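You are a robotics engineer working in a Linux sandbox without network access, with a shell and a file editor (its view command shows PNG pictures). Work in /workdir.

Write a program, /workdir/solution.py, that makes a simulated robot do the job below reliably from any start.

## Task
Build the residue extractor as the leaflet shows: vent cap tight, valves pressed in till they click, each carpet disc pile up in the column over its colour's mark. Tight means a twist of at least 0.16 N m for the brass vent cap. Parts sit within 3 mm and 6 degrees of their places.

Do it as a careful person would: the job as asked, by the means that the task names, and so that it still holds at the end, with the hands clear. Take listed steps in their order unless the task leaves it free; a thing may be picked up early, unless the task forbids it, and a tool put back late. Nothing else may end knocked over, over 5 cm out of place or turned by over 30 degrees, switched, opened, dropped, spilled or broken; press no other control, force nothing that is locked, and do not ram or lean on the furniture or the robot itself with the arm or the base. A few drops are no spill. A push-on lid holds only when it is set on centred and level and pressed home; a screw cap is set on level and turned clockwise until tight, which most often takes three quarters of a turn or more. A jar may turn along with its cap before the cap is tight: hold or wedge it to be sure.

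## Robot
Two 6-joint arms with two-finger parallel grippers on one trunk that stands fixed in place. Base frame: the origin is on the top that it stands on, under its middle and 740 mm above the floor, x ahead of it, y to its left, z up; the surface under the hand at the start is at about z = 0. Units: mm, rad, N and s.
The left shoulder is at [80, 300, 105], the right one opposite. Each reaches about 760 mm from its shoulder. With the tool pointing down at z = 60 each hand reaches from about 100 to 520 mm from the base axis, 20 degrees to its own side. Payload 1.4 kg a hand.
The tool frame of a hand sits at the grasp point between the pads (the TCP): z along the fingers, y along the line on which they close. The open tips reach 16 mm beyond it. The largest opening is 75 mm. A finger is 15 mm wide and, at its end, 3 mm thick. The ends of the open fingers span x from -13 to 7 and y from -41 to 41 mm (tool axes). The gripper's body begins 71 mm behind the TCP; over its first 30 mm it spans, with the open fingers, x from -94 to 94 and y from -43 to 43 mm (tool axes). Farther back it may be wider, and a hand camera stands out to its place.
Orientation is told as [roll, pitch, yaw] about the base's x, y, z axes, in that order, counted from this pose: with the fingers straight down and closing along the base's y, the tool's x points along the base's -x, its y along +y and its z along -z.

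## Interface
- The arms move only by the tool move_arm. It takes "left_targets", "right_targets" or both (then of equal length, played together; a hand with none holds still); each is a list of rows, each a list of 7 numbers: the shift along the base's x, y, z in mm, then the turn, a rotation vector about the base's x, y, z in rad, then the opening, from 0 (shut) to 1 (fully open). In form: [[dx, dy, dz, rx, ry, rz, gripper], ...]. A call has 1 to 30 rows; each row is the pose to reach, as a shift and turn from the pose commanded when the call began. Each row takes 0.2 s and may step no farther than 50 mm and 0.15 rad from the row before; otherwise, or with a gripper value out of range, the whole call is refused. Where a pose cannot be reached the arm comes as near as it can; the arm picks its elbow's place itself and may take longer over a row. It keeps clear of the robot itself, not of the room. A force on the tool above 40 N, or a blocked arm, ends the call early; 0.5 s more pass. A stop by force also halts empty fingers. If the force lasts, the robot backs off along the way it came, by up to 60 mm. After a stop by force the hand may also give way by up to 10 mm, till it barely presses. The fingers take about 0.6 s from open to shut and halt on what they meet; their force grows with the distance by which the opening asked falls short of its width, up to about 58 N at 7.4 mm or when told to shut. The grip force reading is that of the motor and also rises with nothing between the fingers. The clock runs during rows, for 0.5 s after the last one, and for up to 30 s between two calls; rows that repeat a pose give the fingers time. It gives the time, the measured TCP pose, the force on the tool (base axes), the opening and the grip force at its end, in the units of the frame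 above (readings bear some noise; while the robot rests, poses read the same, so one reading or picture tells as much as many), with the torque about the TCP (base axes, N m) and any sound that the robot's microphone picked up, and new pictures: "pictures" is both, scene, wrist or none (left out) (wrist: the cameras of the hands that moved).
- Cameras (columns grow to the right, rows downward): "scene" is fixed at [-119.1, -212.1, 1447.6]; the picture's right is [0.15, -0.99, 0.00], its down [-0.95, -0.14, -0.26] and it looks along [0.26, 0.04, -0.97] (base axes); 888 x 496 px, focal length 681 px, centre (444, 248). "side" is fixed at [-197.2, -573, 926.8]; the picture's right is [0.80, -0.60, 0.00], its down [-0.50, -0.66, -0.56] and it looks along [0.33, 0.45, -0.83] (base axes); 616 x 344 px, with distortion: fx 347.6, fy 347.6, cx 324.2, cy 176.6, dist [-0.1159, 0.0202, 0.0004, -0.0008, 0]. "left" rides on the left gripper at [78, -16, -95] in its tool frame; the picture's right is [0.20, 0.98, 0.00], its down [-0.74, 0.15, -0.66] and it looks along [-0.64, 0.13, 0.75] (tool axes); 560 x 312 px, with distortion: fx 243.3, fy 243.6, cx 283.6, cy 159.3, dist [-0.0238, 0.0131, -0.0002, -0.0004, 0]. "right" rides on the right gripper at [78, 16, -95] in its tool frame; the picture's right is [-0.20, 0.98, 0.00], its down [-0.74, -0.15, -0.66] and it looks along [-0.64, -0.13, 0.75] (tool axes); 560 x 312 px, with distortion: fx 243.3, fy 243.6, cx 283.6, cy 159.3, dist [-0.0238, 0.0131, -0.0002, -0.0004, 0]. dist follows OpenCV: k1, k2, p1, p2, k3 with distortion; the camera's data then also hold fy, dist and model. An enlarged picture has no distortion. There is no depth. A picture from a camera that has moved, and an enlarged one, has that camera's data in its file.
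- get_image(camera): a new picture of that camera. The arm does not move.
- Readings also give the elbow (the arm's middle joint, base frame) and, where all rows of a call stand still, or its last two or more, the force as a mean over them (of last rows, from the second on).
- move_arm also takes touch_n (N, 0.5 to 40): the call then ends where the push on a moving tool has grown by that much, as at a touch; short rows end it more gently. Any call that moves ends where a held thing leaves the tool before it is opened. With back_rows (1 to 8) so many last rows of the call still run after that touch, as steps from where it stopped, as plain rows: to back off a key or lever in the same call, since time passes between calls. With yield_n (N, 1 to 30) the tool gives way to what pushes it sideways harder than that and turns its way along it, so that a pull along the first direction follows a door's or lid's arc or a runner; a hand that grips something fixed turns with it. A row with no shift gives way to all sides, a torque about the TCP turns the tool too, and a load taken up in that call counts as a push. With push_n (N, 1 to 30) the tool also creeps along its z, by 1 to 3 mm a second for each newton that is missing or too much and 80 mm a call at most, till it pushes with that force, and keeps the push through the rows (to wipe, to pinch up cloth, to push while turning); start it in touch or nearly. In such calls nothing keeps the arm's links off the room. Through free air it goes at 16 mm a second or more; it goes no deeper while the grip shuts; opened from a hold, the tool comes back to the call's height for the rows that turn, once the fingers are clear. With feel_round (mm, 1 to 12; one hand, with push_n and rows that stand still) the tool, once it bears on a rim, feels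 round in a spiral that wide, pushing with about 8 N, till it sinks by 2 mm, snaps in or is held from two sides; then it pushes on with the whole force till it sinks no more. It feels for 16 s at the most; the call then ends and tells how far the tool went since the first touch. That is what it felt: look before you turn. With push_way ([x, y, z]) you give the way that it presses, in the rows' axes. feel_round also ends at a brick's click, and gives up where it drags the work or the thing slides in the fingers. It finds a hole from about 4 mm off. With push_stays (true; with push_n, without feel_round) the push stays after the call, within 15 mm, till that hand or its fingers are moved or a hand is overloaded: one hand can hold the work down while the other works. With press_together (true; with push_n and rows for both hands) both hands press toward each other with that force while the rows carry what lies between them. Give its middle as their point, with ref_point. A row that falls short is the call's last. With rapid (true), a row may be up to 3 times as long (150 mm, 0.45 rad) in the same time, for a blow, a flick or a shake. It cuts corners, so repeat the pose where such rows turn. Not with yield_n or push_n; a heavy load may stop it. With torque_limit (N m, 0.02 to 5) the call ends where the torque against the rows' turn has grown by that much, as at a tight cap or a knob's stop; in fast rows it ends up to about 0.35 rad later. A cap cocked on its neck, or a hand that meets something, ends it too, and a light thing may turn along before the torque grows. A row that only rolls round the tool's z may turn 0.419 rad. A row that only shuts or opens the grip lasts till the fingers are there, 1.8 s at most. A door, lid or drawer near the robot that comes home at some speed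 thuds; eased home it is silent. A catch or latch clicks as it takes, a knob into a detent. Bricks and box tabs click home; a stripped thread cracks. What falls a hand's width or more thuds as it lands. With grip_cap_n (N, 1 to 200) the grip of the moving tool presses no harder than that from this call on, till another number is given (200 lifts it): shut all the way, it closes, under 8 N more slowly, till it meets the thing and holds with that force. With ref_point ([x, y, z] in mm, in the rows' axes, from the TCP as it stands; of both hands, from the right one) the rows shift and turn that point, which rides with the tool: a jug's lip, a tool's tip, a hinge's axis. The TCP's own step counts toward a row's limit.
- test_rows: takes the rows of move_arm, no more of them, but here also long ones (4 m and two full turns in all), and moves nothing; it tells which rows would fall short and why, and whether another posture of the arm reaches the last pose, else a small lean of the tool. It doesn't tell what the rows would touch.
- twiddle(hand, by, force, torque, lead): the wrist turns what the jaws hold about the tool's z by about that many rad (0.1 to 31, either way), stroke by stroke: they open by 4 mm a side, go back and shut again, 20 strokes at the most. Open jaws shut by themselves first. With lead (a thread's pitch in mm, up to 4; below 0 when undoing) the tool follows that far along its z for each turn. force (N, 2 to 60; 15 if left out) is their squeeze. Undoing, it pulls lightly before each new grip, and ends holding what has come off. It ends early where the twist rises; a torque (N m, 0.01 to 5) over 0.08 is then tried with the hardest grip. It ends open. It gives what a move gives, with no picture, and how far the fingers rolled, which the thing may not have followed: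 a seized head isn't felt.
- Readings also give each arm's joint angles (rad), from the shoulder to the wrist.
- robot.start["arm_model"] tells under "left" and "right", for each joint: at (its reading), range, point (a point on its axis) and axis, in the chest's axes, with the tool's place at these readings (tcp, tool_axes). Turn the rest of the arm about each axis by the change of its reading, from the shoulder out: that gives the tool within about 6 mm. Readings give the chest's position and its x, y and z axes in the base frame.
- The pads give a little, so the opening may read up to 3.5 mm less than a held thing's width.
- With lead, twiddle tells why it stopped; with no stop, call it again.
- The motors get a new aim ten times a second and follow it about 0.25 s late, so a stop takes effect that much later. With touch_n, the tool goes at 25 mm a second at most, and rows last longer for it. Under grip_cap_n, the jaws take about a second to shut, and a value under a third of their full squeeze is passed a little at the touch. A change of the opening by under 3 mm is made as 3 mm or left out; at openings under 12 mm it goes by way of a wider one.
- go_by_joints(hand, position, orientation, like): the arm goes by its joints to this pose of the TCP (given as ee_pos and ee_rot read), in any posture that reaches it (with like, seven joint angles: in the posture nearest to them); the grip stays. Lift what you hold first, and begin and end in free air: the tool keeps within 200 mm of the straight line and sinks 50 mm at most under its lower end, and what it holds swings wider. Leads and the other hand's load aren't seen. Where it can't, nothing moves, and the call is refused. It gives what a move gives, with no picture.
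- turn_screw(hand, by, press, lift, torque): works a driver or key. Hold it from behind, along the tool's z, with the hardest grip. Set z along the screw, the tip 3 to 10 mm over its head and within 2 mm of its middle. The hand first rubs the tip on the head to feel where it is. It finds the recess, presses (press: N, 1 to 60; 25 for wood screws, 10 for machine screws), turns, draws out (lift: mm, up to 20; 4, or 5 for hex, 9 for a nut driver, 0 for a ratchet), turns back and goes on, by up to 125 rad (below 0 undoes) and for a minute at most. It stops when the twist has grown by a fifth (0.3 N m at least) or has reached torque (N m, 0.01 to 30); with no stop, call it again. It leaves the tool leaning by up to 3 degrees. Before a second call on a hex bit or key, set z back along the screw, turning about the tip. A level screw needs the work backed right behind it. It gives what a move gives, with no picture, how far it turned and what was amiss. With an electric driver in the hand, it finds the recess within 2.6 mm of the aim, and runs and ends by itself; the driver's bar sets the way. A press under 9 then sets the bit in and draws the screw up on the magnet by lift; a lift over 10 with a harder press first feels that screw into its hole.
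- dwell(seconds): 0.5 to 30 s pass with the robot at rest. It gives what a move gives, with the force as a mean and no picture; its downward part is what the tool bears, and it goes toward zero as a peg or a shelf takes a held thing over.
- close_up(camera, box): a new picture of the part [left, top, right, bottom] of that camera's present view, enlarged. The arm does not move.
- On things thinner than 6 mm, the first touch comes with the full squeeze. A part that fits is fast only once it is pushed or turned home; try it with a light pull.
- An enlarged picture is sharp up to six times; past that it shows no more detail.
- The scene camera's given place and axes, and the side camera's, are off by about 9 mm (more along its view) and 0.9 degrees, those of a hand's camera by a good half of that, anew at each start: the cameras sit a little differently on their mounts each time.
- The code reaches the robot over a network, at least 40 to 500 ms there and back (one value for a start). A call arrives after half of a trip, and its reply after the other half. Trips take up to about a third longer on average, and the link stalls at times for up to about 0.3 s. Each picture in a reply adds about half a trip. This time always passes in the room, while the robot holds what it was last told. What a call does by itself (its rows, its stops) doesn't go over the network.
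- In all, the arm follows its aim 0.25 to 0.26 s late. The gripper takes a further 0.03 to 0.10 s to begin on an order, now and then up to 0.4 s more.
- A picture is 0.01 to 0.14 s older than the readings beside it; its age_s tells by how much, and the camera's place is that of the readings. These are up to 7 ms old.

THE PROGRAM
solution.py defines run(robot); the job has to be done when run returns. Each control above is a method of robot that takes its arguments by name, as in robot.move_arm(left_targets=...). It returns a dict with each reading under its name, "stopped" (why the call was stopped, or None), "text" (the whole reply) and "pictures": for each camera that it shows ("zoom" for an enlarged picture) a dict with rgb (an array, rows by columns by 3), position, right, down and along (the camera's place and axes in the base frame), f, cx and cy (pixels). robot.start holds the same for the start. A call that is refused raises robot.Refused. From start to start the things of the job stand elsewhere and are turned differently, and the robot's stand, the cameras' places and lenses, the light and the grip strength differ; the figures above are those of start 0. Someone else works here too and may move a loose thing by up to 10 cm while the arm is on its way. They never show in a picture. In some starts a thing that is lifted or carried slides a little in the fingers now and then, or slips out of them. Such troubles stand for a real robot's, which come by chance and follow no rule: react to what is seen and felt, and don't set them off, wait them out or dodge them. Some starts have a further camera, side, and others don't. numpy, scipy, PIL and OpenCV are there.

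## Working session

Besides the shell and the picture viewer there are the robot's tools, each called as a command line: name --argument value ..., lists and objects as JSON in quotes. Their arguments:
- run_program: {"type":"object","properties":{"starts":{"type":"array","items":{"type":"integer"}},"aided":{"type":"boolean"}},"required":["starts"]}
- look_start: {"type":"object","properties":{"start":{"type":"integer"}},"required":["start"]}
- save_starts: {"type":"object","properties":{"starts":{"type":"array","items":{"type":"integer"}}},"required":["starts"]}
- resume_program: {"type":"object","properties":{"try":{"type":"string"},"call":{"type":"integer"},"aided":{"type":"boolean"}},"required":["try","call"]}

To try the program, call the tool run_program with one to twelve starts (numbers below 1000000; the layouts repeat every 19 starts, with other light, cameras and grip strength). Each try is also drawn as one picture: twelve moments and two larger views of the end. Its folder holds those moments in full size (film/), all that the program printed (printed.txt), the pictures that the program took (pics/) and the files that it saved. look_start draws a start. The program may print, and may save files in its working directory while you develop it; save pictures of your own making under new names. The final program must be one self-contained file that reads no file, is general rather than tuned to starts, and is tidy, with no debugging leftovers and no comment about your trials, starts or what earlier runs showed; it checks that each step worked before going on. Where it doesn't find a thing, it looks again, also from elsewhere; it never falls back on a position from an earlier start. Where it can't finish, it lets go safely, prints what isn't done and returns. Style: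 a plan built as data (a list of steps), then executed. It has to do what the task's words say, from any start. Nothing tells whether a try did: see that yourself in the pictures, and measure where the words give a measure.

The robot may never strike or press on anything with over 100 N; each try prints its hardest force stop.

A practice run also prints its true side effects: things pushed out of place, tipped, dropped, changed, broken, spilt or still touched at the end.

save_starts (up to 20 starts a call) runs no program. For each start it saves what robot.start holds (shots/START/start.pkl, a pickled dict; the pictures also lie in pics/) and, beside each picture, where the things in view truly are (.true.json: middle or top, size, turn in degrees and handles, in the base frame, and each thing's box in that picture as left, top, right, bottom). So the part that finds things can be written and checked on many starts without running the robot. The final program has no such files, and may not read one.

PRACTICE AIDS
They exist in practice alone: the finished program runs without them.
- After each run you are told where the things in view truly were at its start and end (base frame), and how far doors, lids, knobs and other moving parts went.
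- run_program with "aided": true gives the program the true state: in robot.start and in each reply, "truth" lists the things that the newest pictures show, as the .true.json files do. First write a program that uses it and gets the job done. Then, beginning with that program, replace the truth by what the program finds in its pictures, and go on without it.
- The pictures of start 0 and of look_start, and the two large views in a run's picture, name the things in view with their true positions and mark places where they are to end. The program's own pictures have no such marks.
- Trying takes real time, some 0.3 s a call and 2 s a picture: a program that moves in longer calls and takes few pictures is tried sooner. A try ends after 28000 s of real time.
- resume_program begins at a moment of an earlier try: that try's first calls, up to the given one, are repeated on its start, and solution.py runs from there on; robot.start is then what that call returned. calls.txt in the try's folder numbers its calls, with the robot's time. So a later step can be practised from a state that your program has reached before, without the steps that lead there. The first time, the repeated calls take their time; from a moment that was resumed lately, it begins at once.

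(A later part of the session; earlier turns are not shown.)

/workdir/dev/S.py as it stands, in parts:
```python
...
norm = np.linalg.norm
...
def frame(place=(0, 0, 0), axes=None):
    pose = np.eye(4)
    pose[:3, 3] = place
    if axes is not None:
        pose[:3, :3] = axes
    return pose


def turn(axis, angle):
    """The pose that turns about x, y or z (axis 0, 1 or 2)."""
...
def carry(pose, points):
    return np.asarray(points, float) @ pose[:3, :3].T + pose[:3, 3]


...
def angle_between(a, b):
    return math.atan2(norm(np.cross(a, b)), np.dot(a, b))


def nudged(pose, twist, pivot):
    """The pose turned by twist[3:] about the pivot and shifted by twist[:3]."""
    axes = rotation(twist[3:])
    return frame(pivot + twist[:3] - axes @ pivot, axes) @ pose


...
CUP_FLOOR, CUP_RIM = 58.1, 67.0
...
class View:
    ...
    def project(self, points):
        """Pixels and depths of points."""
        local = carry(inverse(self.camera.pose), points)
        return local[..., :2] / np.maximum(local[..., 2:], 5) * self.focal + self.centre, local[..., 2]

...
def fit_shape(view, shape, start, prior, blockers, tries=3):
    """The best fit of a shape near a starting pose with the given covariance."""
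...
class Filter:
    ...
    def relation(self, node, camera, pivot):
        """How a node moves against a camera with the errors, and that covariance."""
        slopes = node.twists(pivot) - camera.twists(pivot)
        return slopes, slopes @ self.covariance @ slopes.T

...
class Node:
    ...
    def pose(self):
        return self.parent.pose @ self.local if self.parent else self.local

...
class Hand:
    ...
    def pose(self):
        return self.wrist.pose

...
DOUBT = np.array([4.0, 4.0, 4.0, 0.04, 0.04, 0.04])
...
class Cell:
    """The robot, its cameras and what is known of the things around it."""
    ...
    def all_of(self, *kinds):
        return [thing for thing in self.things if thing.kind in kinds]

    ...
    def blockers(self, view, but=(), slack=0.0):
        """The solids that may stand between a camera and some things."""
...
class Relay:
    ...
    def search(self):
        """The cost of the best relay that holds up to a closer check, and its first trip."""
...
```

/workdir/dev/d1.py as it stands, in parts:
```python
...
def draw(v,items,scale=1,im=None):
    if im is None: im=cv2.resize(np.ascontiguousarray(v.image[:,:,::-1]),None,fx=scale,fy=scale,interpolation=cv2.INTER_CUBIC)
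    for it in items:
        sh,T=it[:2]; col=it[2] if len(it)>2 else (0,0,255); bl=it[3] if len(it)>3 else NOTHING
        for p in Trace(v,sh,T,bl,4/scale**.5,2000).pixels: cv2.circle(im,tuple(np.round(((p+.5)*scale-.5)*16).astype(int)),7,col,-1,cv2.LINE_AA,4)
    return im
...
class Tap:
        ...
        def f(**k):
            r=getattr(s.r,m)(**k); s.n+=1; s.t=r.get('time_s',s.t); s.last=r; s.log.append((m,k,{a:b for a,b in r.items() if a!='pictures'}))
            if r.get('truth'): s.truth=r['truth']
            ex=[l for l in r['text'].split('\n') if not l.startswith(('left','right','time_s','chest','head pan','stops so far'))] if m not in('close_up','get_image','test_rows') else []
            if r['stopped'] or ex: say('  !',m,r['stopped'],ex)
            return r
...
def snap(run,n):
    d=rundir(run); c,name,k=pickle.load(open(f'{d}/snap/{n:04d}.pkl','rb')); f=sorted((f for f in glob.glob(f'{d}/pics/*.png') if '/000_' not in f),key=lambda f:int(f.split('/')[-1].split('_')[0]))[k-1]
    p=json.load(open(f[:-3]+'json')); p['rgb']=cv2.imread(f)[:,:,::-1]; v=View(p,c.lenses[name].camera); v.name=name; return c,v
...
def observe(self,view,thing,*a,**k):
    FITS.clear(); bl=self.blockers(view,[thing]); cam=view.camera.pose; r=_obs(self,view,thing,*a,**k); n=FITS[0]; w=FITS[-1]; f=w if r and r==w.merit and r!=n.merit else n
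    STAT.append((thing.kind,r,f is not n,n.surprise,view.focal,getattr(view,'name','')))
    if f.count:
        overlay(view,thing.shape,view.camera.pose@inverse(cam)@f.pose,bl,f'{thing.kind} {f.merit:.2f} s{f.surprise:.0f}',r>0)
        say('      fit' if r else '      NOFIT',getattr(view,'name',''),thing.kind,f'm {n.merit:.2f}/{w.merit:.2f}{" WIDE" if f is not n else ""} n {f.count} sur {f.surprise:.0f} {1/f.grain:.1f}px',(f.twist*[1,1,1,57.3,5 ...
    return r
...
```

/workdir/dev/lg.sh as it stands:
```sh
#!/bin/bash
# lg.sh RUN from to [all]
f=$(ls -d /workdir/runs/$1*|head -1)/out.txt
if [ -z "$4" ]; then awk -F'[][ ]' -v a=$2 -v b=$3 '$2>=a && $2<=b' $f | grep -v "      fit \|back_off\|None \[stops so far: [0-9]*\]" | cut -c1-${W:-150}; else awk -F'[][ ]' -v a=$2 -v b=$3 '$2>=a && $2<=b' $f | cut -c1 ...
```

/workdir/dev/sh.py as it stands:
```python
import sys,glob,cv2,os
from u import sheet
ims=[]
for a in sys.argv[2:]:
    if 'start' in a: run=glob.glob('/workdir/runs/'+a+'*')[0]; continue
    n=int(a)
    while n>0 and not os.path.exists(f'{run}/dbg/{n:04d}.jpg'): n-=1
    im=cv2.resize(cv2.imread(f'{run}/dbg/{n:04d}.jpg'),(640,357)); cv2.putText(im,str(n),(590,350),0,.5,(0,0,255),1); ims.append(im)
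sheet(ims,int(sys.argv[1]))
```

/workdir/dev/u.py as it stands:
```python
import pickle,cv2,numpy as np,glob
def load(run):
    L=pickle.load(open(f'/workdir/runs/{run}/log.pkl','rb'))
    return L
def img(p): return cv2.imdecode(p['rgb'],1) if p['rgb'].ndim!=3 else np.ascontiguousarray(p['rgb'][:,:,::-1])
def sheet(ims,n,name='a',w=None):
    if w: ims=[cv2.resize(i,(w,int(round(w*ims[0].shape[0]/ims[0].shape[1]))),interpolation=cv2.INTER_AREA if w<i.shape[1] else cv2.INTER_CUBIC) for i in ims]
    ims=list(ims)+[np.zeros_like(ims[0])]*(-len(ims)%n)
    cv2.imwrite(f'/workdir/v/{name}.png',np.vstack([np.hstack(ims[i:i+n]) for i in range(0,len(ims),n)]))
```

```bash
cd /workdir; cat src/p10_scout.py
```

```text
# ----------------------------------------------------------- finding the things

STOCK = {"base": 1, "leaflet": 1, "rack": 1, "lid": 1, "plate": 1, "strip": 1,
         "cap": 1, "valve": 4, "column": 4, "disc": 4, "vial": 4}
FLATS = ("plate", "strip", "foot")
SURE_MERIT = 0.48


def around(point):
    """Points over a place, which a camera has to see to look at it."""
    return point + np.array([(0, 0, 25), (14, 0, 10), (-14, 0, 10), (0, 14, 10), (0, -14, 10)])


@dataclass
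class Sighting:
    """A resting pose with its sigmas, and the fit that began there (seen: in the camera's frame)."""
    merit: float
    kind: str
    start: np.ndarray
    sigmas: list
    camera: Node
    seen: np.ndarray
    fit: Fit

    @property
    def pose(self):
        return self.camera.pose @ self.seen


class Scout:
    """Searches the table, first with the fixed cameras and then with those of the hands."""

    def __init__(self, cell):
        self.cell, self.leads, self.lost, self.looks = cell, [], [], np.zeros(len(SPOTS))
        self.unsettled = True

    def missing(self, small=None):
        return [kind for kind, count in STOCK.items()
                if sum(not thing.suspect for thing in self.cell.all_of(kind)) < count
                and small in (None, kind in RESTING_TILTS)]

    def is_taken(self, shape, pose, but=()):
        """Whether a shape at this pose would stand inside something else, but for some kinds of things."""
        balls = carry_balls(pose, shape.balls)
        balls[:, :3] = (balls[:, :3] + carry(pose, shape.middle)) / 2
        others = [thing.solids for thing in self.cell.things if thing.kind not in but]
        return Solids.join([STAND] + others).clearance(balls) < -1.5

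    def footing(self, kind, pose, eye):
        """A resting pose, raised onto any flat thing that lies under it, and its sigmas.
        A large part that was lost may have come down on a small one."""
        shape = SHAPES[kind]
        if kind not in RESTING_TILTS:
            fallen = kind in HOLDS and any(thing.kind == kind for thing in self.lost)
            return pose, [5, 5, 4, 0.08, 0.08, 0.05] if fallen else [5, 5, 0.15, 0.002, 0.002, 0.05]
        centre = carry(pose, shape.middle)
        flats = Solids.join([thing.solids for thing in self.cell.all_of(*FLATS)])
        rise = (eye - centre) * SLAB / (eye - centre)[2]
        if flats.clearance(np.array([[*(centre + rise)[:2], SLAB - 4, 0]])) < 1.5:
            pose = shifted(pose, rise)
        if flats.clearance(np.array([[*centre[:2], 1.0, 0]])) < (14 if abs(pose[2, 2]) > 0.9 else shape.radius):
            return pose, [4, 4, 3.5, 0.22, 0.22, 0.15]
        return pose, [4, 4, 0.25, 0.015, 0.015, 0.1]

    def sightings(self, view, kinds, spots):
        """What shows of these kinds of things near the spots."""
        blockers, found = self.cell.blockers(view, slack=10.0), []
        pixels, depths = view.project(spots + UP * 15)
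        spots = spots[view.inside(pixels, -10) & (depths > 50) & (depths < view.focal / 0.3)]
        clear = spots[~blockers.hide(spots + UP * 24, view.eye)]
        for kind in kinds if len(clear) else ():
            shape, tried = SHAPES[kind], []
            near = busy_spots(view, clear, kind) if kind in RESTING_TILTS else spots
            for pose in likely_poses(view, kind, near) if len(near) else ():
                pose, sigmas = self.footing(kind, pose, view.eye)
                if (len(tried) >= 12 or any(np.abs(carry(pose - past, np.eye(3) * 20)).max() < 4 for past in tried)
                        or self.is_taken(shape, pose) or not has_its_colours(view, shape, pose, blockers)
                        or kind in RESTING_TILTS and is_off_the_table(view, shape, pose, blockers)):
                    continue
                tried.append(pose)
                prior = np.diag(np.square(np.add(sigmas, [0, 0, 0.04 * shape.radius, 0.01, 0.01, 0])))
                fit = fit_shape(view, shape, pose, prior, blockers, 1 if kind in RESTING_TILTS else 3)
                whole = Trace(view, shape, fit.pose, NOTHING, cropped=False)
                merit = fit.merit * min(1.0, 0.3 + fit.count / max(len(whole), 40))
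                if merit > 0.33 and has_its_colours(view, shape, fit.pose, blockers):
                    seen = inverse(view.camera.pose) @ fit.pose
                    found.append(Sighting(merit, kind, pose, sigmas, view.camera, seen, fit))
        return found

    def adopt(self, sightings, least=SURE_MERIT):
        """Takes the best sightings for what is missing, and keeps the weaker ones as leads."""
        cell, adopted = self.cell, []
        for sighting in sorted(sightings, key=lambda s: (s.kind in ("strip", "vial"), -s.merit)):
            kind, shape = sighting.kind, SHAPES[sighting.kind]
            if self.is_taken(shape, sighting.pose, FLATS) or self.is_taken(shape, sighting.start):
                continue
            if sighting.merit < least or kind not in self.missing():
                self.leads.append((sighting.merit, kind, carry(sighting.pose, shape.middle)))
                continue
            sigmas = [30, 30, *sighting.sigmas[2:]]
            thing = next((thing for thing in self.lost if thing.kind == kind), None)
            if thing:
                self.lost.remove(thing)
                thing.put(sighting.start, sigmas)
            else:
                thing = Thing(cell.filter, kind, sighting.start, sigmas)
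            fit = replace(sighting.fit, twist=twist_between(thing.pose, sighting.pose, thing.centre))
            cell.filter.absorb(thing, sighting.camera, shape, fit)
            thing.sights = [sighting.camera.pose[:3, 3] - thing.centre]
            cell.things.append(thing)
            adopted.append(thing)
            if len(cell.all_of(kind)) > STOCK[kind]:
                cell.things.remove(next(other for other in cell.all_of(kind) if other.suspect))
        return adopted

    def forget(self, thing):
        """Gives up where a thing was thought to be; the search for it begins there."""
        self.cell.things.remove(thing)
        self.lost.append(thing)
        thing.misses, thing.visits, thing.pile, self.unsettled = 0, 0, None, True
        self.looks[norm(SPOTS[:, :2] - thing.centre[:2], axis=1) < 130] = 0

    def doubt(self, point, reach):
        """Marks the loose things around a mishap for another look."""
        self.unsettled = True
        for thing in self.cell.all_of(*HOLDS):
            if not thing.parent and norm(thing.points[:, :2] - point[:2], axis=1).min() < reach:
                thing.sights, thing.visits = thing.sights[-1:], 0

    def overview(self, view):
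        """Looks for the large things in a view, and for how far the bare table goes; it ends behind the leaflet."""
        cell = self.cell
        cell.take_bearings(view)
        self.adopt(self.sightings(view, self.missing(small=False), SPOTS), 0.42)
        if np.trace(cell.filter.relation(cell.things[0], view.camera, view.eye)[1][3:, 3:]) < 0.025 ** 2:
            spots = bare_table(view, cell.blockers(view, slack=15.0))
            for leaflet in cell.all_of("leaflet"):
                spots = spots[carry(inverse(leaflet.pose), spots)[:, 0] < 175]
            cell.room.widen(spots)

    def sweep(self, name, wanted=True):
        """Searches the wanted spots that a camera has in sight, tile by tile."""
        cell, view = self.cell, self.cell.picture(name)
        self.overview(view)
        kinds, found = self.missing(small=True), []
        pixels, depths = view.project(SPOTS + UP * 20)
        todo = np.flatnonzero(wanted & view.inside(pixels, 8) & (depths > 60) & (depths < view.focal / 0.3))
        todo = todo[~cell.blockers(view, slack=20.0).hide(SPOTS[todo] + UP * 24, view.eye)]
        while kinds and len(todo):
            first = todo[np.argmin(pixels[todo] @ [0.3, 1])]
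            scale = view.focal / depths[first]
            tile = view.size / np.clip(1.5 / scale, 1, 5)
            margin = min(36 * scale, tile[1] / 4)
            band = todo[np.abs(pixels[todo, 1] - pixels[first, 1] - tile[1] / 2 + margin) <= tile[1] / 2 - margin + 1]
            corner = np.array([max(pixels[band, 0].min(), pixels[first, 0] - tile[0] + 2 * margin), pixels[first, 1]])
            corner = np.clip(corner - margin, 0, view.size - tile)
            inner = (np.clip(np.abs(pixels[todo] - corner - tile / 2) - tile / 2 + margin - 1, 0, None) == 0)
            inner |= np.abs(pixels[todo] - view.size / 2) > view.size / 2 - margin
            done = (inner & (np.abs(pixels[todo] - corner - tile / 2) < tile / 2)).all(1) | (todo == first)
            found += self.sightings(cell.picture(name, np.r_[corner, corner + tile]), kinds, SPOTS[todo[done]])
            self.looks[todo[done]] += 1
            todo = todo[~done]
        self.adopt(found)

    def confirm(self, name, thing, least=0.42):
        """Checks a thing in an enlarged picture; if it isn't there, searches the place afresh."""
        cell = self.cell
        view = cell.zoom(name, thing.points, 14)
        seen = cell.observe(view, thing, least if thing.kind in HOLDS else 0.0)
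        if seen and (not thing.small or has_its_colours(view, thing.shape, thing.pose, cell.blockers(view, [thing]))):
            self.note_pile(view, thing)
            cell.room.widen([thing.centre], 35 if thing.small else 0)
            return
        if thing.small and cell.share_in_sight(view, thing) < 0.55:
            return
        thing.misses += 1
        if thing.kind in HOLDS or thing.misses > 1:
            self.forget(thing)
            if thing.small:
                self.examine(name, thing.centre)
            else:
                self.overview(cell.picture(name))

    def examine(self, name, point, reach=35.0):
        """Takes a close look at one place for any small part that is missing."""
        view = self.cell.zoom(name, np.array([point * [1, 1, 0], point * [1, 1, 0] + UP * 50]), reach)
        spots = SPOTS[norm(SPOTS[:, :2] - point[:2], axis=1) < reach]
        for thing in self.adopt(self.sightings(view, self.missing(small=True), spots), 0.42):
            self.note_pile(view, thing)
        self.leads = [lead for lead in self.leads if norm(lead[2][:2] - point[:2]) > 25]

    def note_pile(self, view, thing):
        if thing.kind == "disc":
            top, flank, _ = patch_colours(view, thing.shape, thing.pose, self.cell.blockers(view, [thing]))
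            thing.pile = next((pile for pile in (top, thing.pile, flank) if pile is not None), None)

    def inspect(self, hand):
        """Checks whatever is still in doubt and lies in good sight of a hand's camera."""
        cell, view = self.cell, self.cell.picture(hand.name)
        cell.find_fingers(hand, view)
        if not cell.take_bearings(view):
            return
        for thing in sorted(cell.things, key=lambda thing: norm(thing.centre - view.eye)):
            sight = view.eye - thing.centre
            news = all(angle_between(sight, past) > 0.3 or norm(past) > 560 for past in thing.sights)
            if (news and not thing.confirmed and thing.kind != "foot" and norm(sight) < min(520, 1.8 * sight[2])
                    and cell.share_in_sight(view, thing) > 0.85):
                self.confirm(hand.name, thing)

    def recheck(self, hand, thing):
        """Looks whether a part that a hand hovers over, and its neighbours, are still in place."""
        cell, view, place = self.cell, self.cell.picture(hand.name), thing.centre
        seen = cell.take_bearings(view)
        self.confirm(hand.name, thing, SURE_MERIT)
        for other in cell.all_of(*HOLDS):
            if (other not in (thing, *seen) and not other.parent and norm(other.centre - place) < 170
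                    and cell.share_in_sight(view, other) > 0.9 and not cell.observe(view, other)):
                self.confirm(hand.name, other)
        if thing not in cell.things:
            self.sweep(hand.name, norm(SPOTS - place, axis=1) < 130)

    def read_marks(self):
        """The names of the colours that are marked on the base, station by station."""
        cell, sights = self.cell, []
        for _ in range(4):
            base = cell.all_of("base")[0]
            marks = carry(base.pose, [(x, -53, DECK) for x in STATIONS])
            hand = self.visit(marks.mean(0), sights)
            view = cell.zoom(hand.name if hand else "scene", marks, 30)
            cell.observe(view, base)
            colours = patch_colours(view, base.shape, base.pose, cell.blockers(view, [base]))[:4]
            names = name_piles(colours)
            if sum(colour is not None and tint_of(colour) == name for colour, name in zip(colours, names)) >= 3:
                return names
            sights.append(view.eye - marks.mean(0))
        raise Trouble("the colour marks could not be read")

    def visit(self, point, sights=()):
        """Brings the nearer hand that can see a point from a new side to it, and returns that hand."""
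        def preference(joints, ways):
            return from_above(joints, ways) + sum(3.0 * (ways @ unit(sight) > 0.92) for sight in sights)

        for hand in sorted(self.cell.hands, key=lambda hand: norm(arm_root(hand.side) - point)):
            self.cell.park(self.cell.other(hand))
            if self.cell.face(hand, around(point), preference):
                self.inspect(hand)
                return hand
        return None

    def survey(self):
        """Finds all the things, and calibrates the arms and cameras by looking at them."""
        cell = self.cell
        for name in cell.fixed:
            self.overview(cell.lenses[name])
        for swivels in ((0.9, 1.3), (-0.3, -0.25)):
            if self.missing():
                for hand, swivel in zip(cell.hands, swivels):
                    cell.park(hand, swivel)
                self.sweep("scene", self.looks == 0)
        for hand, swivel in itertools.product(cell.hands, (0, -0.7, 0.3)):
            if {"base", "leaflet"} & set(self.missing()):
                cell.park(cell.other(hand))
                cell.travel(hand, np.array([hand.side * swivel, -0.55, 1.75, 1.45, 0, 0]), ceiling=PARTS_HEIGHT)
                self.overview(cell.picture(hand.name))
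        if "base" in self.missing():
            raise Trouble("the extractor's base was not found")
        middle = cell.all_of("base")[0].centre
        for hand in cell.hands:
            cell.park(cell.other(hand))
            for roll in (0.0, -0.9, 0.9):
                if cell.face(hand, around(middle),
                             lambda joints, ways: from_above(joints, ways) + np.abs(joints[:, 5] - roll)):
                    self.inspect(hand)
            cell.find_fingers(hand, cell.zoom(hand.name, carry(hand.pose, [[0, 45, 15], [0, -45, 15], [0, 0, -20]])))
        self.complete()

    def wanted(self):
        return set(self.missing()) & {"base", *HOLDS}

    def complete(self, rounds=20):
        """Goes on looking till every part is found and confirmed: by turns at leads and at unsearched places."""
        cell, visits = self.cell, []
        if self.lost and self.wanted():
            for hand in cell.hands:
                cell.park(hand)
            self.sweep("scene")
        for count in range(rounds):
            wanted, unsure = self.wanted(), [thing for thing in cell.all_of(*HOLDS) if not thing.confirmed]
            places = [(thing.centre, thing.sights) for thing in unsure]
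            places += [(point, []) for _, kind, point in sorted(self.leads, key=lambda lead: -lead[0])
                       if kind in wanted][:1 - count % 2]
            places += [(thing.centre, []) for thing in self.lost if thing.kind in wanted]
            places = [place for place in places if sum(norm(place[0] - past) < 30 for past, _ in visits) < 2]
            if not places and not wanted:
                break
            point, sights = places[0] if places else (self.least_searched(), [])
            self.looks[norm(SPOTS - point, axis=1) < 100] += 0.5
            hand = self.visit(point, sights + [sight for past, sight in visits if norm(past - point) < 30])
            visits.append((point, hand.camera.pose[:3, 3] - point if hand else UP))
            for thing in unsure:
                thing.visits += norm(thing.centre - point) < 15
            if hand:
                self.search_around(hand, point)
            self.leads = [lead for lead in self.leads if norm(lead[2] - point) > 30]
        else:
            for thing in cell.things:
                thing.visits = -math.inf if thing.suspect else thing.visits
        self.unsettled = False

    def search_around(self, hand, point):
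        """Searches what a hand's camera sees of the table around a point, a lead there first."""
        for _, kind, lead in self.leads:
            if kind in self.missing(small=True) and norm(lead - point) < 60:
                self.examine(hand.name, lead)
                break
        if self.wanted():
            self.sweep(hand.name, norm(SPOTS - point, axis=1) < 260)

    def least_searched(self):
        """The place among the known things around which the least has been searched."""
        known = np.array([thing.centre for thing in self.cell.all_of("base", *HOLDS) + self.lost])
        apart = norm(SPOTS[:, None, :2] - known[:, :2], axis=2).min(1)
        free = Solids.join([STAND] + [thing.solids for thing in self.cell.all_of("base", "leaflet")])
        worth = 0.15 ** self.looks * np.exp(-(apart / 170) ** 2) * (free.heights(SPOTS + UP * 5).max(0).min(0) > 5)
        near = norm(SPOTS[::3, None] - SPOTS, axis=2) < 70
        return SPOTS[::3][np.argmax(worth[::3] * (near @ worth))] + UP * 15
```

```bash
cd /workdir/dev; cat > t148.py <<'E'
from d1 import *
import sys,re
def alts(t):
    if t.held:
        piv=carry(t.pose,(0,0,10)); ax=t.parent.pose[:3,1]
        return [nudged(t.pose,np.r_[0,0,0,ax*a],piv) for a in (-.6,-.4,-.2,.2,.4,.6)]
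    e=t.parent.pose@frame((0,0,CUP_RIM))
    return [e@turn(2,a)@frame((2,0,-4.6))@turn(1,-.46) for a in np.arange(8)*np.pi/4]+[e@frame((0,0,-9))]
def test(run,n,show=False):
    c,v=snap(run,n)
    ds=[t for t in c.all_of('disc') if t.parent]
    t=next((t for t in ds if t.held),None) or min(ds,key=lambda t:norm(v.project(t.centre)[0]-v.size/2))
    if not t.held: c.observe(v,t.parent)
    else:
        col=min(c.all_of('column'),key=lambda k:norm(k.centre-t.centre)); c.observe(v,col)
    bl=c.blockers(v,[t]); rel=c.filter.relation(t,v.camera,t.centre)[1]
    prior=rel+np.diag(np.square(DOUBT))
    w=fit_shape(v,t.shape,t.pose,prior,bl)
    if t.held: p2=rel+np.diag(np.square([2,2,2,.05,.05,.05]))
    else: p2=c.filter.relation(t.parent,v.camera,t.centre)[1]+np.diag(np.square([.5,.5,.5,.04,.04,.04]))
    fs=[fit_shape(v,t.shape,a,p2,bl) for a in alts(t)]
    k=int(np.argmax([f.merit for f in fs]))
    if show: return draw(v,[(t.shape,fs[k].pose,(0,0,255),bl)],640/v.size[0])
    return f'{run} {n} {v.name} {"held" if t.held else "cup "} wide {w.merit:.2f} n{w.count} alts {np.array([f.merit for f in fs])} best {k} n{fs[k].count} tilt {math.degrees(angle_between(fs[k].pose[:3,2],t.pose[:3,2])):.0f}'
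if __name__=='__main__':
    for a in sys.argv[1:]:
        if 'start' in a: run=a
        else: print(test(run,int(a)))
E
python t148.py 033_start313 1374 1375 1381 1382 1390 1391 1393 1394 1396 1397 1400 1401 1408 1412 1421 1426 1432 1451 1455 033_start311 1628 1629 1634 1635 1645 1649 030_start273 1341 1342 1354 1359 033_start321 1399 1403; W=130 ./lg.sh 033_start311 1649 1740 all | grep "disc m\|verify\|PICK\|dip" | cut -c1-90
```

```text
      fit right column m 0.54/0.55 n 262 sur 2 3.0px [ 0.1  0.3  0.3 -0.  -1.   0. ]
033_start313 1374 right held wide 0.45 n90 alts [0.62 0.6  0.48 0.43 0.25 0.2 ] best 0 n84 tilt 37
      fit left column m 0.63/0.64 n 207 sur 3 3.4px [ 0.8 -0.1 -0.3  0.8 -0.5  0. ]
033_start313 1375 left held wide 0.31 n78 alts [0.68 0.7  0.67 0.27 0.2  0.1 ] best 1 n115 tilt 25
      fit right column m 0.58/0.61 n 257 sur 6 5.3px [-0.7  0.1  0.8 -1.   0.4  0.1]
033_start313 1381 right held wide 0.57 n149 alts [0.6  0.62 0.6  0.47 0.31 0.26] best 1 n115 tilt 23
      fit left column m 0.57/0.59 n 231 sur 3 4.2px [-0.  -0.3  0.4 -0.8  0.2 -0. ]
033_start313 1382 left held wide 0.24 n130 alts [0.66 0.71 0.53 0.31 0.23 0.2 ] best 1 n168 tilt 27
      fit right column m 0.52/0.56 n 262 sur 4 5.3px [-0.8 -0.2  0.9  0.4 -0.7  0.1]
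033_start313 1390 right held wide 0.52 n144 alts [0.64 0.57 0.56 0.44 0.32 0.23] best 0 n102 tilt 34
      fit left column m 0.57/0.58 n 230 sur 1 4.2px [-0.1 -0.1 -0.1 -0.3  0.1 -0. ]
033_start313 1391 left held wide 0.42 n108 alts [0.61 0.69 0.66 0.41 0.31 0.18] best 1 n170 tilt 26
      fit right column m 0.50/0.55 n 264 sur 3 5.3px [ 0.2 -0.2 -0.2  0.  -0.5  0. ]
033_start313 1393 right held wide 0.53 n158 alts [0.63 0.61 0.53 0.44 0.35 0.24] best 0 n93 tilt 34
      fit left column m 0.56/0.59 n 227 sur 1 4.2px [ 0.2 -0.2  0.  -0.3  0.1  0. ]
033_start313 1394 left held wide 0.43 n108 alts [0.62 0.69 0.69 0.4  0.32 0.21] best 1 n168 tilt 24
      fit right column m 0.54/0.56 n 272 sur 2 5.1px [ 0.4  0.1  1.  -0.4 -0.   0. ]
033_start313 1396 right held wide 0.53 n42 alts [0.55 0.57 0.59 0.43 0.6  0.46] best 4 n66 tilt 17
      fit left column m 0.53/0.58 n 206 sur 10 4.2px [ 0.4 -0.  -0.2 -0.1  0.6  0.1]
033_start313 1397 left held wide 0.37 n28 alts [0.56 0.74 0.52 0.39 0.4  0.4 ] best 1 n57 tilt 22
      fit right column m 0.57/0.57 n 365 sur 1 4.5px [-0.5 -0.1  0.3 -0.2 -0.   0.1]
033_start313 1400 right cup  wide 0.55 n58 alts [0.4  0.38 0.46 0.54 0.54 0.57 0.48 0.54 0.32] best 5 n85 tilt 25
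      fit left column m 0.57/0.62 n 242 sur 11 4.2px [ 0.1  0.1 -0.3 -0.5  0.3  0.1]
033_start313 1401 left cup  wide 0.45 n47 alts [0.37 0.3  0.33 0.77 0.22 0.15 0.36 0.36 0.41] best 3 n66 tilt 25
      fit right column m 0.71/0.74 n 254 sur 5 3.9px [-0.6 -0.2  1.2 -0.3 -0.2  0.1]
033_start313 1408 right cup  wide 0.69 n49 alts [0.49 0.54 0.59 0.6  0.53 0.41 0.57 0.57 0.61] best 8 n47 tilt 1
      fit right column m 0.64/0.67 n 278 sur 7 3.7px [-0.2  0.6  0.1 -0.3 -0.4  0.1]
033_start313 1412 right cup  wide 0.53 n38 alts [0.32 0.45 0.48 0.46 0.34 0.28 0.16 0.29 0.26] best 2 n38 tilt 27
      fit right column m 0.72/0.74 n 212 sur 4 3.4px [-0.1 -0.5  0.8  0.2  0.3 -0.1]
033_start313 1421 right cup  wide 0.48 n39 alts [0.33 0.49 0.43 0.52 0.45 0.48 0.45 0.31 0.35] best 3 n52 tilt 26
      fit right column m 0.73/0.75 n 266 sur 4 3.6px [-0.4  0.5  0.8  0.1 -0.2  0. ]
033_start313 1426 right cup  wide 0.67 n40 alts [0.42 0.57 0.69 0.67 0.69 0.7  0.56 0.36 0.45] best 5 n59 tilt 26
      fit left column m 0.58/0.61 n 300 sur 7 4.4px [ 1.1 -1.3 -0.9 -0.2 -0.3  0. ]
033_start313 1432 left cup  wide 0.37 n48 alts [0.32 0.23 0.43 0.61 0.29 0.09 0.06 0.23 0.36] best 3 n78 tilt 24
      fit right column m 0.13/0.81 WIDE n 233 sur 2 3.8px [ 0.4 -3.2  1.5  2.5  0.9 -0. ]
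033_start313 1451 right cup  wide 0.68 n77 alts [0.55 0.61 0.66 0.66 0.64 0.48 0.46 0.72 0.62] best 7 n75 tilt 24
      fit right column m 0.62/0.64 n 284 sur 7 3.8px [ 1.8 -1.7  2.8  0.4 -0.2 -0.1]
033_start313 1455 right cup  wide 0.59 n46 alts [0.26 0.25 0.16 0.24 0.34 0.23 0.19 0.35 0.56] best 8 n32 tilt 1
      fit right column m 0.59/0.67 n 58 sur 0 2.8px [-0.1  0.   0.  -0.1  0.2 -0. ]
033_start311 1628 right held wide 0.51 n78 alts [0.48 0.42 0.45 0.65 0.71 0.71] best 4 n82 tilt 23
      fit left column m 0.62/0.61 n 246 sur 6 3.4px [-0.2 -0.9 -0.7 -1.7 -0.4 -0. ]
033_start311 1629 left held wide 0.58 n89 alts [0.23 0.23 0.3  0.64 0.64 0.66] best 5 n107 tilt 35
      fit right column m 0.66/0.65 n 97 sur 3 4.2px [-1.3 -0.6 -1.3 -0.4 -0.2  0.1]
033_start311 1634 right held wide 0.64 n113 alts [0.49 0.54 0.55 0.68 0.75 0.74] best 4 n122 tilt 23
      fit left column m 0.60/0.64 n 243 sur 5 5.3px [-0.2 -1.  -0.4 -0.6  0.1 -0.1]
033_start311 1635 left held wide 0.42 n166 alts [0.22 0.26 0.3  0.4  0.54 0.51] best 4 n174 tilt 26
      fit left column m 0.60/0.65 n 237 sur 4 5.3px [ 0.6 -0.7 -0.5 -0.4  0.3 -0. ]
033_start311 1645 left held wide 0.41 n124 alts [0.22 0.25 0.33 0.49 0.55 0.54] best 4 n178 tilt 26
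      fit left column m 0.61/0.62 n 238 sur 5 5.3px [ 0.5 -0.8 -0.6 -0.4  0.3 -0. ]
033_start311 1649 left held wide 0.40 n121 alts [0.23 0.27 0.34 0.36 0.53 0.51] best 4 n149 tilt 27
      fit right column m 0.60/0.62 n 227 sur 5 2.8px [ 0.9 -0.1 -2.1 -0.5  0.4  0. ]
030_start273 1341 right held wide 0.35 n94 alts [0.53 0.45 0.4  0.29 0.22 0.19] best 0 n85 tilt 39
      fit left column m 0.65/0.66 n 223 sur 3 3.2px [-0.5  0.2 -1.1  0.4  1.  -0. ]
030_start273 1342 left held wide 0.23 n72 alts [0.59 0.57 0.32 0.23 0.35 0.28] best 0 n111 tilt 34
      fit left column m 0.55/0.57 n 255 sur 1 4.2px [-0.2  0.1  0.4 -0.1  0.4  0. ]
030_start273 1354 left held wide 0.28 n108 alts [0.46 0.59 0.48 0.26 0.29 0.32] best 1 n106 tilt 27
      fit left column m 0.54/0.57 n 254 sur 1 4.2px [ 0.1 -0.1 -0.2  0.   0.3  0. ]
030_start273 1359 left held wide 0.30 n108 alts [0.46 0.54 0.3  0.26 0.24 0.32] best 1 n105 tilt 27
      fit left column m 0.60/0.60 n 396 sur 1 4.1px [-0.1  0.2 -0.3 -0.2  0.4  0. ]
033_start321 1399 left held wide 0.57 n121 alts [0.2  0.28 0.47 0.56 0.37 0.32] best 3 n112 tilt 6
      fit left column m 0.45/0.55 n 403 sur 26 4.1px [-0.2  0.7 -5.8  0.   0.5 -0.1]
033_start321 1403 left held wide 0.55 n127 alts [0.31 0.33 0.36 0.57 0.37 0.33] best 3 n116 tilt 6
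[1649 1764s]       fit right disc m 0.52/0.61 n 115 sur 0 5.4px [ 0.  -0.   0.2 -0.2  0.1 
[1649 1764s]       NOFIT left disc m 0.29/0.39 n 119 sur 20 5.5px [ 0.3  0.3 -4.8 -0.6 -0.
[1650 1766s]     dip 22.16 got 16.14 in 1
[1652 1766s]       fit right disc m 0.50/0.54 n 112 sur 0 4.6px [ 0.  -0.1  0.1 -0.3 -0.1 
[1652 1766s]       fit left disc m 0.18/0.52 WIDE n 76 sur 10 5.3px [ -0.9   1.5 -10.2   5
[1656 1769s]       fit right disc m 0.55/0.59 n 115 sur 3 4.8px [ 0.4 -0.4  2.8 -3.8 -1.  
[1656 1769s]       NOFIT left disc m 0.30/0.37 n 161 sur 6 4.6px [-0.1  0.2 -4.1 -0.6 -0.8
[1662 1775s]       fit right disc m 0.61/0.63 n 114 sur 1 5.4px [ 0.1  0.   1.3 -0.1  0.1 
[1662 1775s]       NOFIT left disc m 0.14/0.32 n 108 sur 0 5.5px [ 0.   0.1  0.1  0.1  0.2
[1666 1779s]       fit right disc m 0.50/0.62 n 113 sur 0 5.3px [ 0.  -0.   0.6 -0.4  0.2 
[1666 1779s]       NOFIT left disc m 0.14/0.38 n 117 sur 2 5.5px [-0.2 -0.  -1.8 -0.3 -0.2
[1671 1783s]       fit right disc m 0.53/0.54 n 113 sur 0 5.3px [ 0.   0.   0.3 -0.1  0.2 
[1671 1783s]       NOFIT left disc m 0.28/0.35 n 107 sur 8 5.6px [-0.3 -0.2 -3.4  0.2 -0.3
[1676 1787s]       fit right disc m 0.53/0.64 n 113 sur 0 5.3px [ 0.1 -0.   0.5 -0.1  0.2 
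[1676 1787s]       NOFIT left disc m 0.24/0.38 n 87 sur 4 5.5px [-0.2 -0.1 -2.3  0.1 -0.4 
[1679 1788s]       fit right disc m 0.49/0.49 n 112 sur 0 5.3px [ 0.   0.   0.2 -0.1  0.2 
[1679 1788s]       fit left disc m 0.27/0.47 WIDE n 91 sur 3 5.5px [-2.2  1.5 -5.5  1.9 -0
[1683 1791s]       fit right disc m 0.53/0.58 n 114 sur 1 5.4px [ 0.2 -0.5  0.7 -1.1 -0.2 
[1683 1791s]       NOFIT left disc m 0.29/0.32 n 90 sur 13 5.5px [-0.5  0.4 -2.7 -0.  -0.1
[1687 1794s]       fit right disc m 0.43/0.47 n 113 sur 0 5.3px [-0.  -0.   0.3 -0.2 -0.1 
[1687 1794s]       NOFIT left disc m 0.14/0.30 n 137 sur 13 5.5px [-0.4  0.4 -3.2 -0.3  0.
[1688 1796s]     dip 27.66 got 26.39 in 1
[1690 1796s]       fit right disc m 0.57/0.54 n 49 sur 0 4.6px [-0.  -0.   0.6  0.  -0.   
[1690 1796s]       fit left disc m 0.19/0.48 WIDE n 71 sur 0 5.4px [-0.8  1.6  1.   1.1 -0
[1694 1800s]       fit right disc m 0.66/0.68 n 48 sur 2 4.0px [-0.3  0.1  4.3 -0.  -0.3  
[1694 1800s]       NOFIT left disc m 0.25/0.27 n 54 sur 1 5.0px [-0.1  0.5  0.4  0.5  0.8 
[1700 1811s]       fit right disc m 0.53/0.51 n 40 sur 0 3.8px [ 0.   0.2  1.3 -0.3  0.2 -
[1704 1816s]       fit right disc m 0.46/0.63 WIDE n 56 sur 1 4.9px [ 1.2 -1.7  0.5  0.6 -
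[1704 1816s]   verify <Seat> disc@[289,-26,198] [right left] -> False
[1712 1829s]       fit right disc m 0.46/0.51 n 37 sur 0 3.8px [-0.2 -0.2 -0.2 -0.9  0.2 -
[1716 1834s]       NOFIT right disc m 0.29/0.33 n 36 sur 1 4.0px [ 0.4  0.6  0.   0.3  0.5
[1716 1834s]   verify <Seat> disc@[288,-26,198] -> False
[1716 1834s]   PICK left disc@[288,-26,198] final lean 32 h 10 cost 1.07 2.10
[1722 1852s]       fit left disc m 0.45/0.43 n 42 sur 3 4.4px [-0.1  0.1 -3.6  2.3 -0.9  0
[1724 1855s]       NOFIT left disc m 0.30/0.38 n 99 sur 6 7.8px [ 0.4 -0.4  3.5 -0.9 -0.2 
[1725 1855s]       NOFIT left disc m 0.28/0.31 n 33 sur 5 3.2px [ 0.4 -0.5  3.1 -1.  -0.3 
[1739 1876s]       fit right disc m 0.41/0.51 WIDE n 32 sur 1 3.8px [ 0.   2.9  1.3 -0.8 -
[1739 1876s]   verify <Seat> disc@[288,-26,196] -> True
```

```bash
cd /workdir/dev; cat > t149.py <<'E'
import d1,re,sys,glob
from d1 import *
import t148
from t148 import alts
d1.say=lambda *a:None
S.Cell.observe=d1._obs; S.Cell.fit=d1._fit
for f in sorted(glob.glob('../runs/033_*/out.txt'))[int(sys.argv[1])::2]:
    run=f.split('/')[2]; on=False; ns=[]
    for l in open(f):
        if '=====' in l: on=False; disc='disc into' in l
        if ' insert ' in l and disc: on=True
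        if on and re.search(r'(fit|NOFIT) \w+ disc m',l): ns.append(int(l[1:].split()[0]))
    out={True:[],False:[]}
    for n in sorted(set(ns)):
        try: r=t148.test(run,n)
        except Exception as e: continue
        w=float(re.search(r'wide (-?[\d.]+)',r)[1]); a=np.array(re.search(r'\[(.*)\]',r)[1].split(),float); tilt=int(r.split()[-1])
        held='held' in r
        if not held: w=max(w,a[-1])
        out[held].append(a.max()-w if tilt>10 else -1)
        if tilt>10 and a.max()>w+.07 and not (run[-3:],) in (): print(r,flush=True)
    print(run,len(out[True]),len(out[False]))
E
(python t149.py 0 > /tmp/a0.txt 2>&1 &  python t149.py 1 > /tmp/a1.txt 2>&1; wait); cat /tmp/a0.txt /tmp/a1.txt | grep -v "start311 16\|start313 1[34]" | cut -c1-150
```

```text
033_start304 0 0
033_start307 2247 side held wide 0.00 n0 alts [0.   0.   0.   0.28 0.36 0.6 ] best 5 n16 tilt 35
033_start307 2356 left held wide 0.49 n28 alts [0.4  0.33 0.52 0.62 0.55 0.52] best 3 n27 tilt 11
033_start307 19 4
033_start311 1580 left held wide 0.37 n48 alts [0.23 0.39 0.42 0.25 0.49 0.35] best 4 n26 tilt 23
033_start311 1798 left held wide 0.26 n49 alts [0.34 0.37 0.3  0.34 0.45 0.55] best 5 n20 tilt 34
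033_start311 31 6
033_start315 1604 left held wide 0.00 n0 alts [0.45 0.53 0.59 0.6  0.67 0.35] best 4 n32 tilt 24
033_start315 18 4
033_start317 1543 left held wide 0.60 n32 alts [0.14 0.61 0.58 0.76 0.58 0.61] best 3 n20 tilt 14
033_start317 1549 left held wide 0.51 n55 alts [0.27 0.41 0.44 0.71 0.61 0.22] best 3 n17 tilt 11
033_start317 1556 left held wide 0.00 n0 alts [0.2  0.29 0.28 0.51 0.53 0.37] best 4 n37 tilt 22
033_start317 1563 left held wide 0.51 n43 alts [0.17 0.38 0.34 0.47 0.78 0.43] best 4 n28 tilt 23
033_start317 1567 left held wide 0.00 n0 alts [0.   0.   0.   0.   0.42 0.  ] best 4 n19 tilt 22
033_start317 1619 left cup  wide 0.08 n107 alts [0.   0.43 0.46 0.35 0.13 0.13 0.35 0.47 0.32] best 7 n24 tilt 27
033_start317 1706 left held wide 0.49 n27 alts [0.25 0.37 0.5  0.58 0.52 0.48] best 3 n26 tilt 11
033_start317 27 5
033_start321 15 3
033_start305 2369 left held wide 0.43 n23 alts [0.24 0.34 0.46 0.51 0.51 0.54] best 5 n23 tilt 35
033_start305 23 4
033_start308 1485 left held wide 0.43 n55 alts [0.45 0.51 0.   0.66 0.66 0.45] best 4 n30 tilt 24
033_start308 15 4
033_start313 18 6
033_start316 1566 left held wide 0.31 n87 alts [0.34 0.41 0.36 0.43 0.47 0.53] best 5 n26 tilt 35
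033_start316 13 4
033_start319 0 0
033_start322 1283 left held wide 0.54 n27 alts [0.36 0.31 0.52 0.69 0.5  0.45] best 3 n22 tilt 11
033_start322 15 4
```

```bash
cd /workdir/dev; W=175 ./lg.sh 033_start304 1194 1278 | head -70; W=175 ./lg.sh 033_start304 0 2000 | grep "column" | grep " ok \|BAD" | head
```

```text
[1194 1092s] ===== put column 1 into its valve cpu 119.59
[1194 1092s]   PICK right column@[219,34,33] final lean 32 h 60.50 cost 0.00 0.00
[1198 1106s]   recheck right column@[219,34,33]
[1199 1106s]   confirm right column@[219,34,33] 0.48
[1200 1106s]       NOFIT right column m 0.04/0.07 n 331 sur 1 3.3px [ 0.4 -0.4  0.2 -0.2 -0.1  0.1]
[1200 1106s]   forget column@[219,34,33]
[1200 1106s]   examine right [219.33  34.44  33.12]
[1201 1106s]   sweep right <(3156,)>
[1203 1106s]   TROUBLE the column is no longer where it was
[1203 1106s] ===== put column 1 into its valve cpu 121.64
[1203 1106s]   recover 0
[1207 1116s]   complete
[1207 1116s]   sweep scene
[1208 1116s]       NOFIT scene foot m 0.84/0.89 n 21 sur 0 0.4px [ 0.1  0.1  0.1 -0.   0.  -0. ]
[1208 1116s]       NOFIT scene foot m 0.84/0.84 n 19 sur 0 0.4px [-0.1 -0.1  0.1 -0.   0.   0. ]
[1211 1116s]     sightings column0.37@[59,27]
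[1222 1116s]     sightings column0.39@[22,-941]
[1223 1116s]     sightings column0.33@[433,-407]
[1234 1116s]   visit [  22.27 -940.69   11.76] []
[1237 1134s]   face right <(5, 3)> <function> -> True
[1237 1134s]   inspect right
[1238 1134s]   examine right [  22.27 -940.69   11.76]
[1239 1134s]   sweep right <(3156,)>
[1242 1134s]   visit [219.28  34.47  33.12] []
[1247 1148s]   face left <(5, 3)> <function> -> True
[1247 1148s]   inspect left
[1248 1148s]   sweep left <(3156,)>
[1251 1148s]     sightings column0.37@[315,137] column0.36@[264,138] column0.35@[264,138]
[1253 1148s]   visit [315.27 137.43  20.07] []
[1255 1153s]   face left <(5, 3)> <function> -> True
[1255 1153s]   inspect left
[1256 1153s]   examine left [315.27 137.43  20.07]
[1257 1153s]   sweep left <(3156,)>
[1262 1153s]   visit [219.25  34.48  33.12] [[-92.97  76.12 230.61]]
[1264 1160s]   face left <(5, 3)> <function> -> True
[1264 1160s]   inspect left
[1265 1160s]   sweep left <(3156,)>
[1270 1160s]   visit [58.69 27.25 11.29] []
[1272 1166s]   face left <(5, 3)> <function> -> True
[1272 1166s]   inspect left
[1273 1166s]   examine left [58.69 27.25 11.29]
[1274 1166s]     sightings column0.56@[56,25]
[1274 1166s]   visit [56.08 24.5  11.43] [[-51.05  45.45 253.27] [-53.69  42.75 253.44]]
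[1276 1170s]   face left <(5, 3)> <function> -> True
[1276 1170s]   inspect left
[1277 1170s]   confirm left column@[56,24,11]
[1278 1170s]   PICK left column@[492,257,33] final lean 32 h 60.50 cost 0.00 0.00
[120 210s]   BAD filter column [489.00 264.00 34.00] 0 err [ 3.5 -4.9 -1.5] 0.66 conf True 
[120 210s]   ok  filter column [402.00 263.00 34.00] 0 err [ 2.8 -4.  -1.5] 0.14 conf True 
[120 210s]   ok  filter column [222.00 36.00 34.00] 0 err [-0.5 -0.5 -1.3] 0.60 conf True 
[120 210s]   ok  filter column [95.00 114.00 34.00] 0 err [ 1.   0.3 -1.3] 0.17 conf True 
```

```bash
cd /workdir/dev; W=175 ./lg.sh 033_start321 1461 1506 all | cut -c1-170 | head -70;  grep "PICK" ../runs/033_start304/out.txt | cut -c1-130 | head -14
```

```text
[1461 1812s]       fit right column m 0.50/0.56 n 284 sur 4 4.0px [ 0.4 -0.3 -0.3  0.5  0.1 -0.2]
[1461 1812s]       fit right disc m 0.66/0.69 n 45 sur 2 4.3px [-0.  -0.6  0.2  1.2  0.6 -0.1]
[1461 1812s]       fit left valve m 0.52/0.55 n 131 sur 3 3.6px [0.1 0.2 0.2 0.5 0.3 0. ]
[1461 1812s]       fit left column m 0.60/0.63 n 294 sur 2 3.7px [-0.  -0.4 -0.2 -0.2  0.1 -0. ]
[1461 1812s]       fit left disc m 0.47/0.51 n 30 sur 1 3.8px [ 0.4  0.  -0.6  0.4  0.5 -0. ]
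[1461 1812s]     placing disc aside 0.64 lean 1.67 depth 9.55 seen [disc column valve]
[1461 1812s]   verify <Seat> disc@[434,-241,193] [right left] -> True
[1461 1812s] ===== put the green disc into its column cpu 190.89
[1461 1812s]   PICK right disc@[725,-336,14] final lean 52 h 11.50 cost 1.95 0.34
[1469 1836s]   TROUBLE the right arm did not get where it was sent
[1469 1836s] ===== put the green disc into its column cpu 195.18
[1469 1836s]   recover 0
[1470 1837s]   back_off left
[1471 1838s]   doubt [ 726.33 -340.14   66.22] 40
[1471 1838s]   back_off right
[1473 1844s]   complete
[1473 1844s]   visit [ 725.01 -336.08   13.85] [[-202.98  138.02   81.77]]
[1475 1850s]   face right <(5, 3)> <function> -> True
[1475 1850s]   inspect right
[1476 1850s]       fit right strip m 0.62/0.63 n 171 sur 1 0.9px [-0.  -0.9 -0.4  0.   0.  -0.2]
[1476 1850s]   confirm right disc@[725,-336,14]
[1477 1850s]       fit right disc m 0.62/0.64 n 142 sur 1 5.3px [ 0.4 -0.1 -0.4  0.3 -0.8 -0.1]
[1477 1850s]   PICK right disc@[725,-336,14] final lean 52 h 11.50 cost 3.52 0.34
[1479 1859s]   recheck right disc@[725,-336,14]
[1480 1859s]       fit right strip m 0.63/0.64 n 178 sur 2 2.6px [-0.8  0.4 -0.5  0.2  0.2 -0. ]
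[1480 1859s]   confirm right disc@[725,-336,14] 0.48
[1481 1859s]       fit right disc m 0.62/0.63 n 252 sur 2 6.7px [-0.3 -0.2 -0.3 -0.4  1.3  0.4]
[1483 1862s]       fit right disc m 0.72/0.74 n 251 sur 3 8.2px [-0.5  1.2  0.4 -1.  -0.7 -0. ]
[1490 1870s]     steer [-3.5  1.4  0.7] [-0.2  0.3 -0.3] -> [2.  1.1 1.1] in 7
[1491 1873s]     pinch 0.00 of 19.50 F 38.60
[1491 1873s]   TROUBLE the fingers did not close on the disc as they should
[1491 1873s] ===== put the green disc into its column cpu 199.10
[1491 1873s]   recover 0
[1492 1874s]   back_off left
[1493 1875s]   doubt [ 715.77 -335.33   31.6 ] 40
[1494 1876s]   back_off right
[1497 1884s]   complete
[1497 1884s]   visit [ 724.89 -336.09   13.76] [[-115.05   44.62   20.33]]
[1499 1890s]   face right <(5, 3)> <function> -> True
[1499 1890s]   inspect right
[1500 1890s]       fit right strip m 0.62/0.64 n 175 sur 1 0.9px [ 0.5  0.2 -0.2  0.1 -0.  -0. ]
[1500 1890s]   confirm right disc@[725,-336,14]
[1501 1890s]       NOFIT right disc m 0.13/0.23 n 138 sur 4 5.3px [-0.6 -1.8 -1.2  0.   0.2 -0.2]
[1501 1890s]   forget disc@[725,-336,14]
[1501 1890s]   examine right [ 724.9  -336.11   13.76]
[1502 1890s]     sightings disc0.65@[736,-332] disc0.37@[736,-335]
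[1502 1890s]   visit [ 735.95 -331.85   11.41] [[-106.43   70.96  235.09] [-95.37  75.2  232.74]]
[1504 1894s]   face right <(5, 3)> <function> -> True
[1504 1894s]   inspect right
[1505 1894s]       fit right strip m 0.65/0.64 n 162 sur 1 0.8px [-0.3  0.2  0.9  0.  -0.  -0. ]
[1505 1894s]   confirm right disc@[736,-332,11]
[1506 1894s]       fit right disc m 0.67/0.70 n 151 sur 5 4.1px [ 1.5 -1.5 -2.4 -1.9  2.4 -1.8]
[1506 1894s]   clearing_trip [disc@[737,-333,9]]
[1506 1894s]   doubt [ 737.3  -333.09    8.9 ] 40
[1506 1894s]   TROUBLE no way was found to bring a disc to its place
[1506 1894s] ===== put the green disc into its column cpu 205.03
[1506 1894s]   recover 0
[120 210s]   PICK right cap@[471,120,8] final lean 32 h 10 cost 0.08 0.33
[218 389s]   PICK right rack@[432,-13,32] final lean 16 h 53 cost 0.02 0.05
[272 456s]   PICK right vial@[126,-425,28] final lean 16 h 45 cost 0.02 0.21
[316 515s]   PICK right vial@[235,-340,28] final lean 16 h 45 cost 0.01 0.20
[411 576s]   PICK right vial@[135,-99,28] final lean 16 h 50 cost 0.00 0.16
[592 628s]   PICK left vial@[150,-218,28] final lean 32 h 45 cost 0.07 0.29
[644 698s]   PICK right lid@[444,-275,20] final lean 8 h 22.50 cost 0.13 0.06
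[706 748s]   PICK right valve@[175,-36,10] final lean 48 h 23 cost 0.09 1.90
[745 807s]   PICK left valve@[154,97,9] final lean 88 h 27 cost 0.25 2.58
[876 878s]   PICK left valve@[316,65,9] to T[ 400.  -143.     9.5]z[-0. -1.  0.] lean 128 h 27 cost 0.10 0.07
[897 924s]   PICK right valve@[401,-158,9] final lean 56 h 27 cost 0.24 0.96
[1124 988s]   PICK left valve@[246,34,10] to T[260.  263.    9.5]z[0. 1. 0.] lean 104 h 15 cost 1.46 0.08
[1143 1035s]   PICK left valve@[258,283,10] final lean 56 h 27 cost 0.12 1.07
[1194 1092s]   PICK right column@[219,34,33] final lean 32 h 60.50 cost 0.00 0.00
```

```bash
cd /workdir/dev; W=170 ./lg.sh 033_start304 1124 1143 all | grep -v " fit " | head -20; python sh.py 3 033_start304 711 881 1129 1130 1132 1274
```

```text
[1124 988s]   PICK left valve@[246,34,10] to T[260.  263.    9.5]z[0. 1. 0.] lean 104 h 15 cost 1.46 0.08
[1128 1017s]   recheck left valve@[246,34,10]
[1129 1017s]   confirm left valve@[246,34,10] 0.48
[1133 1020s]     steer [ 1.5 -1.4 -3.7] [-0.2 -0.4 -0.2] -> [-0.  -0.7  0.5] in 1
[1134 1022s]     pinch 17.70 of 19 F 58.10
[1135 1023s]   set_down left <Stance>
[1142 1035s]   confirm left valve@[258,282,9] 0.48
[1143 1035s] ===== set valve 4 into its port cpu 116.74
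[1143 1035s]   PICK left valve@[258,283,10] final lean 56 h 27 cost 0.12 1.07
```

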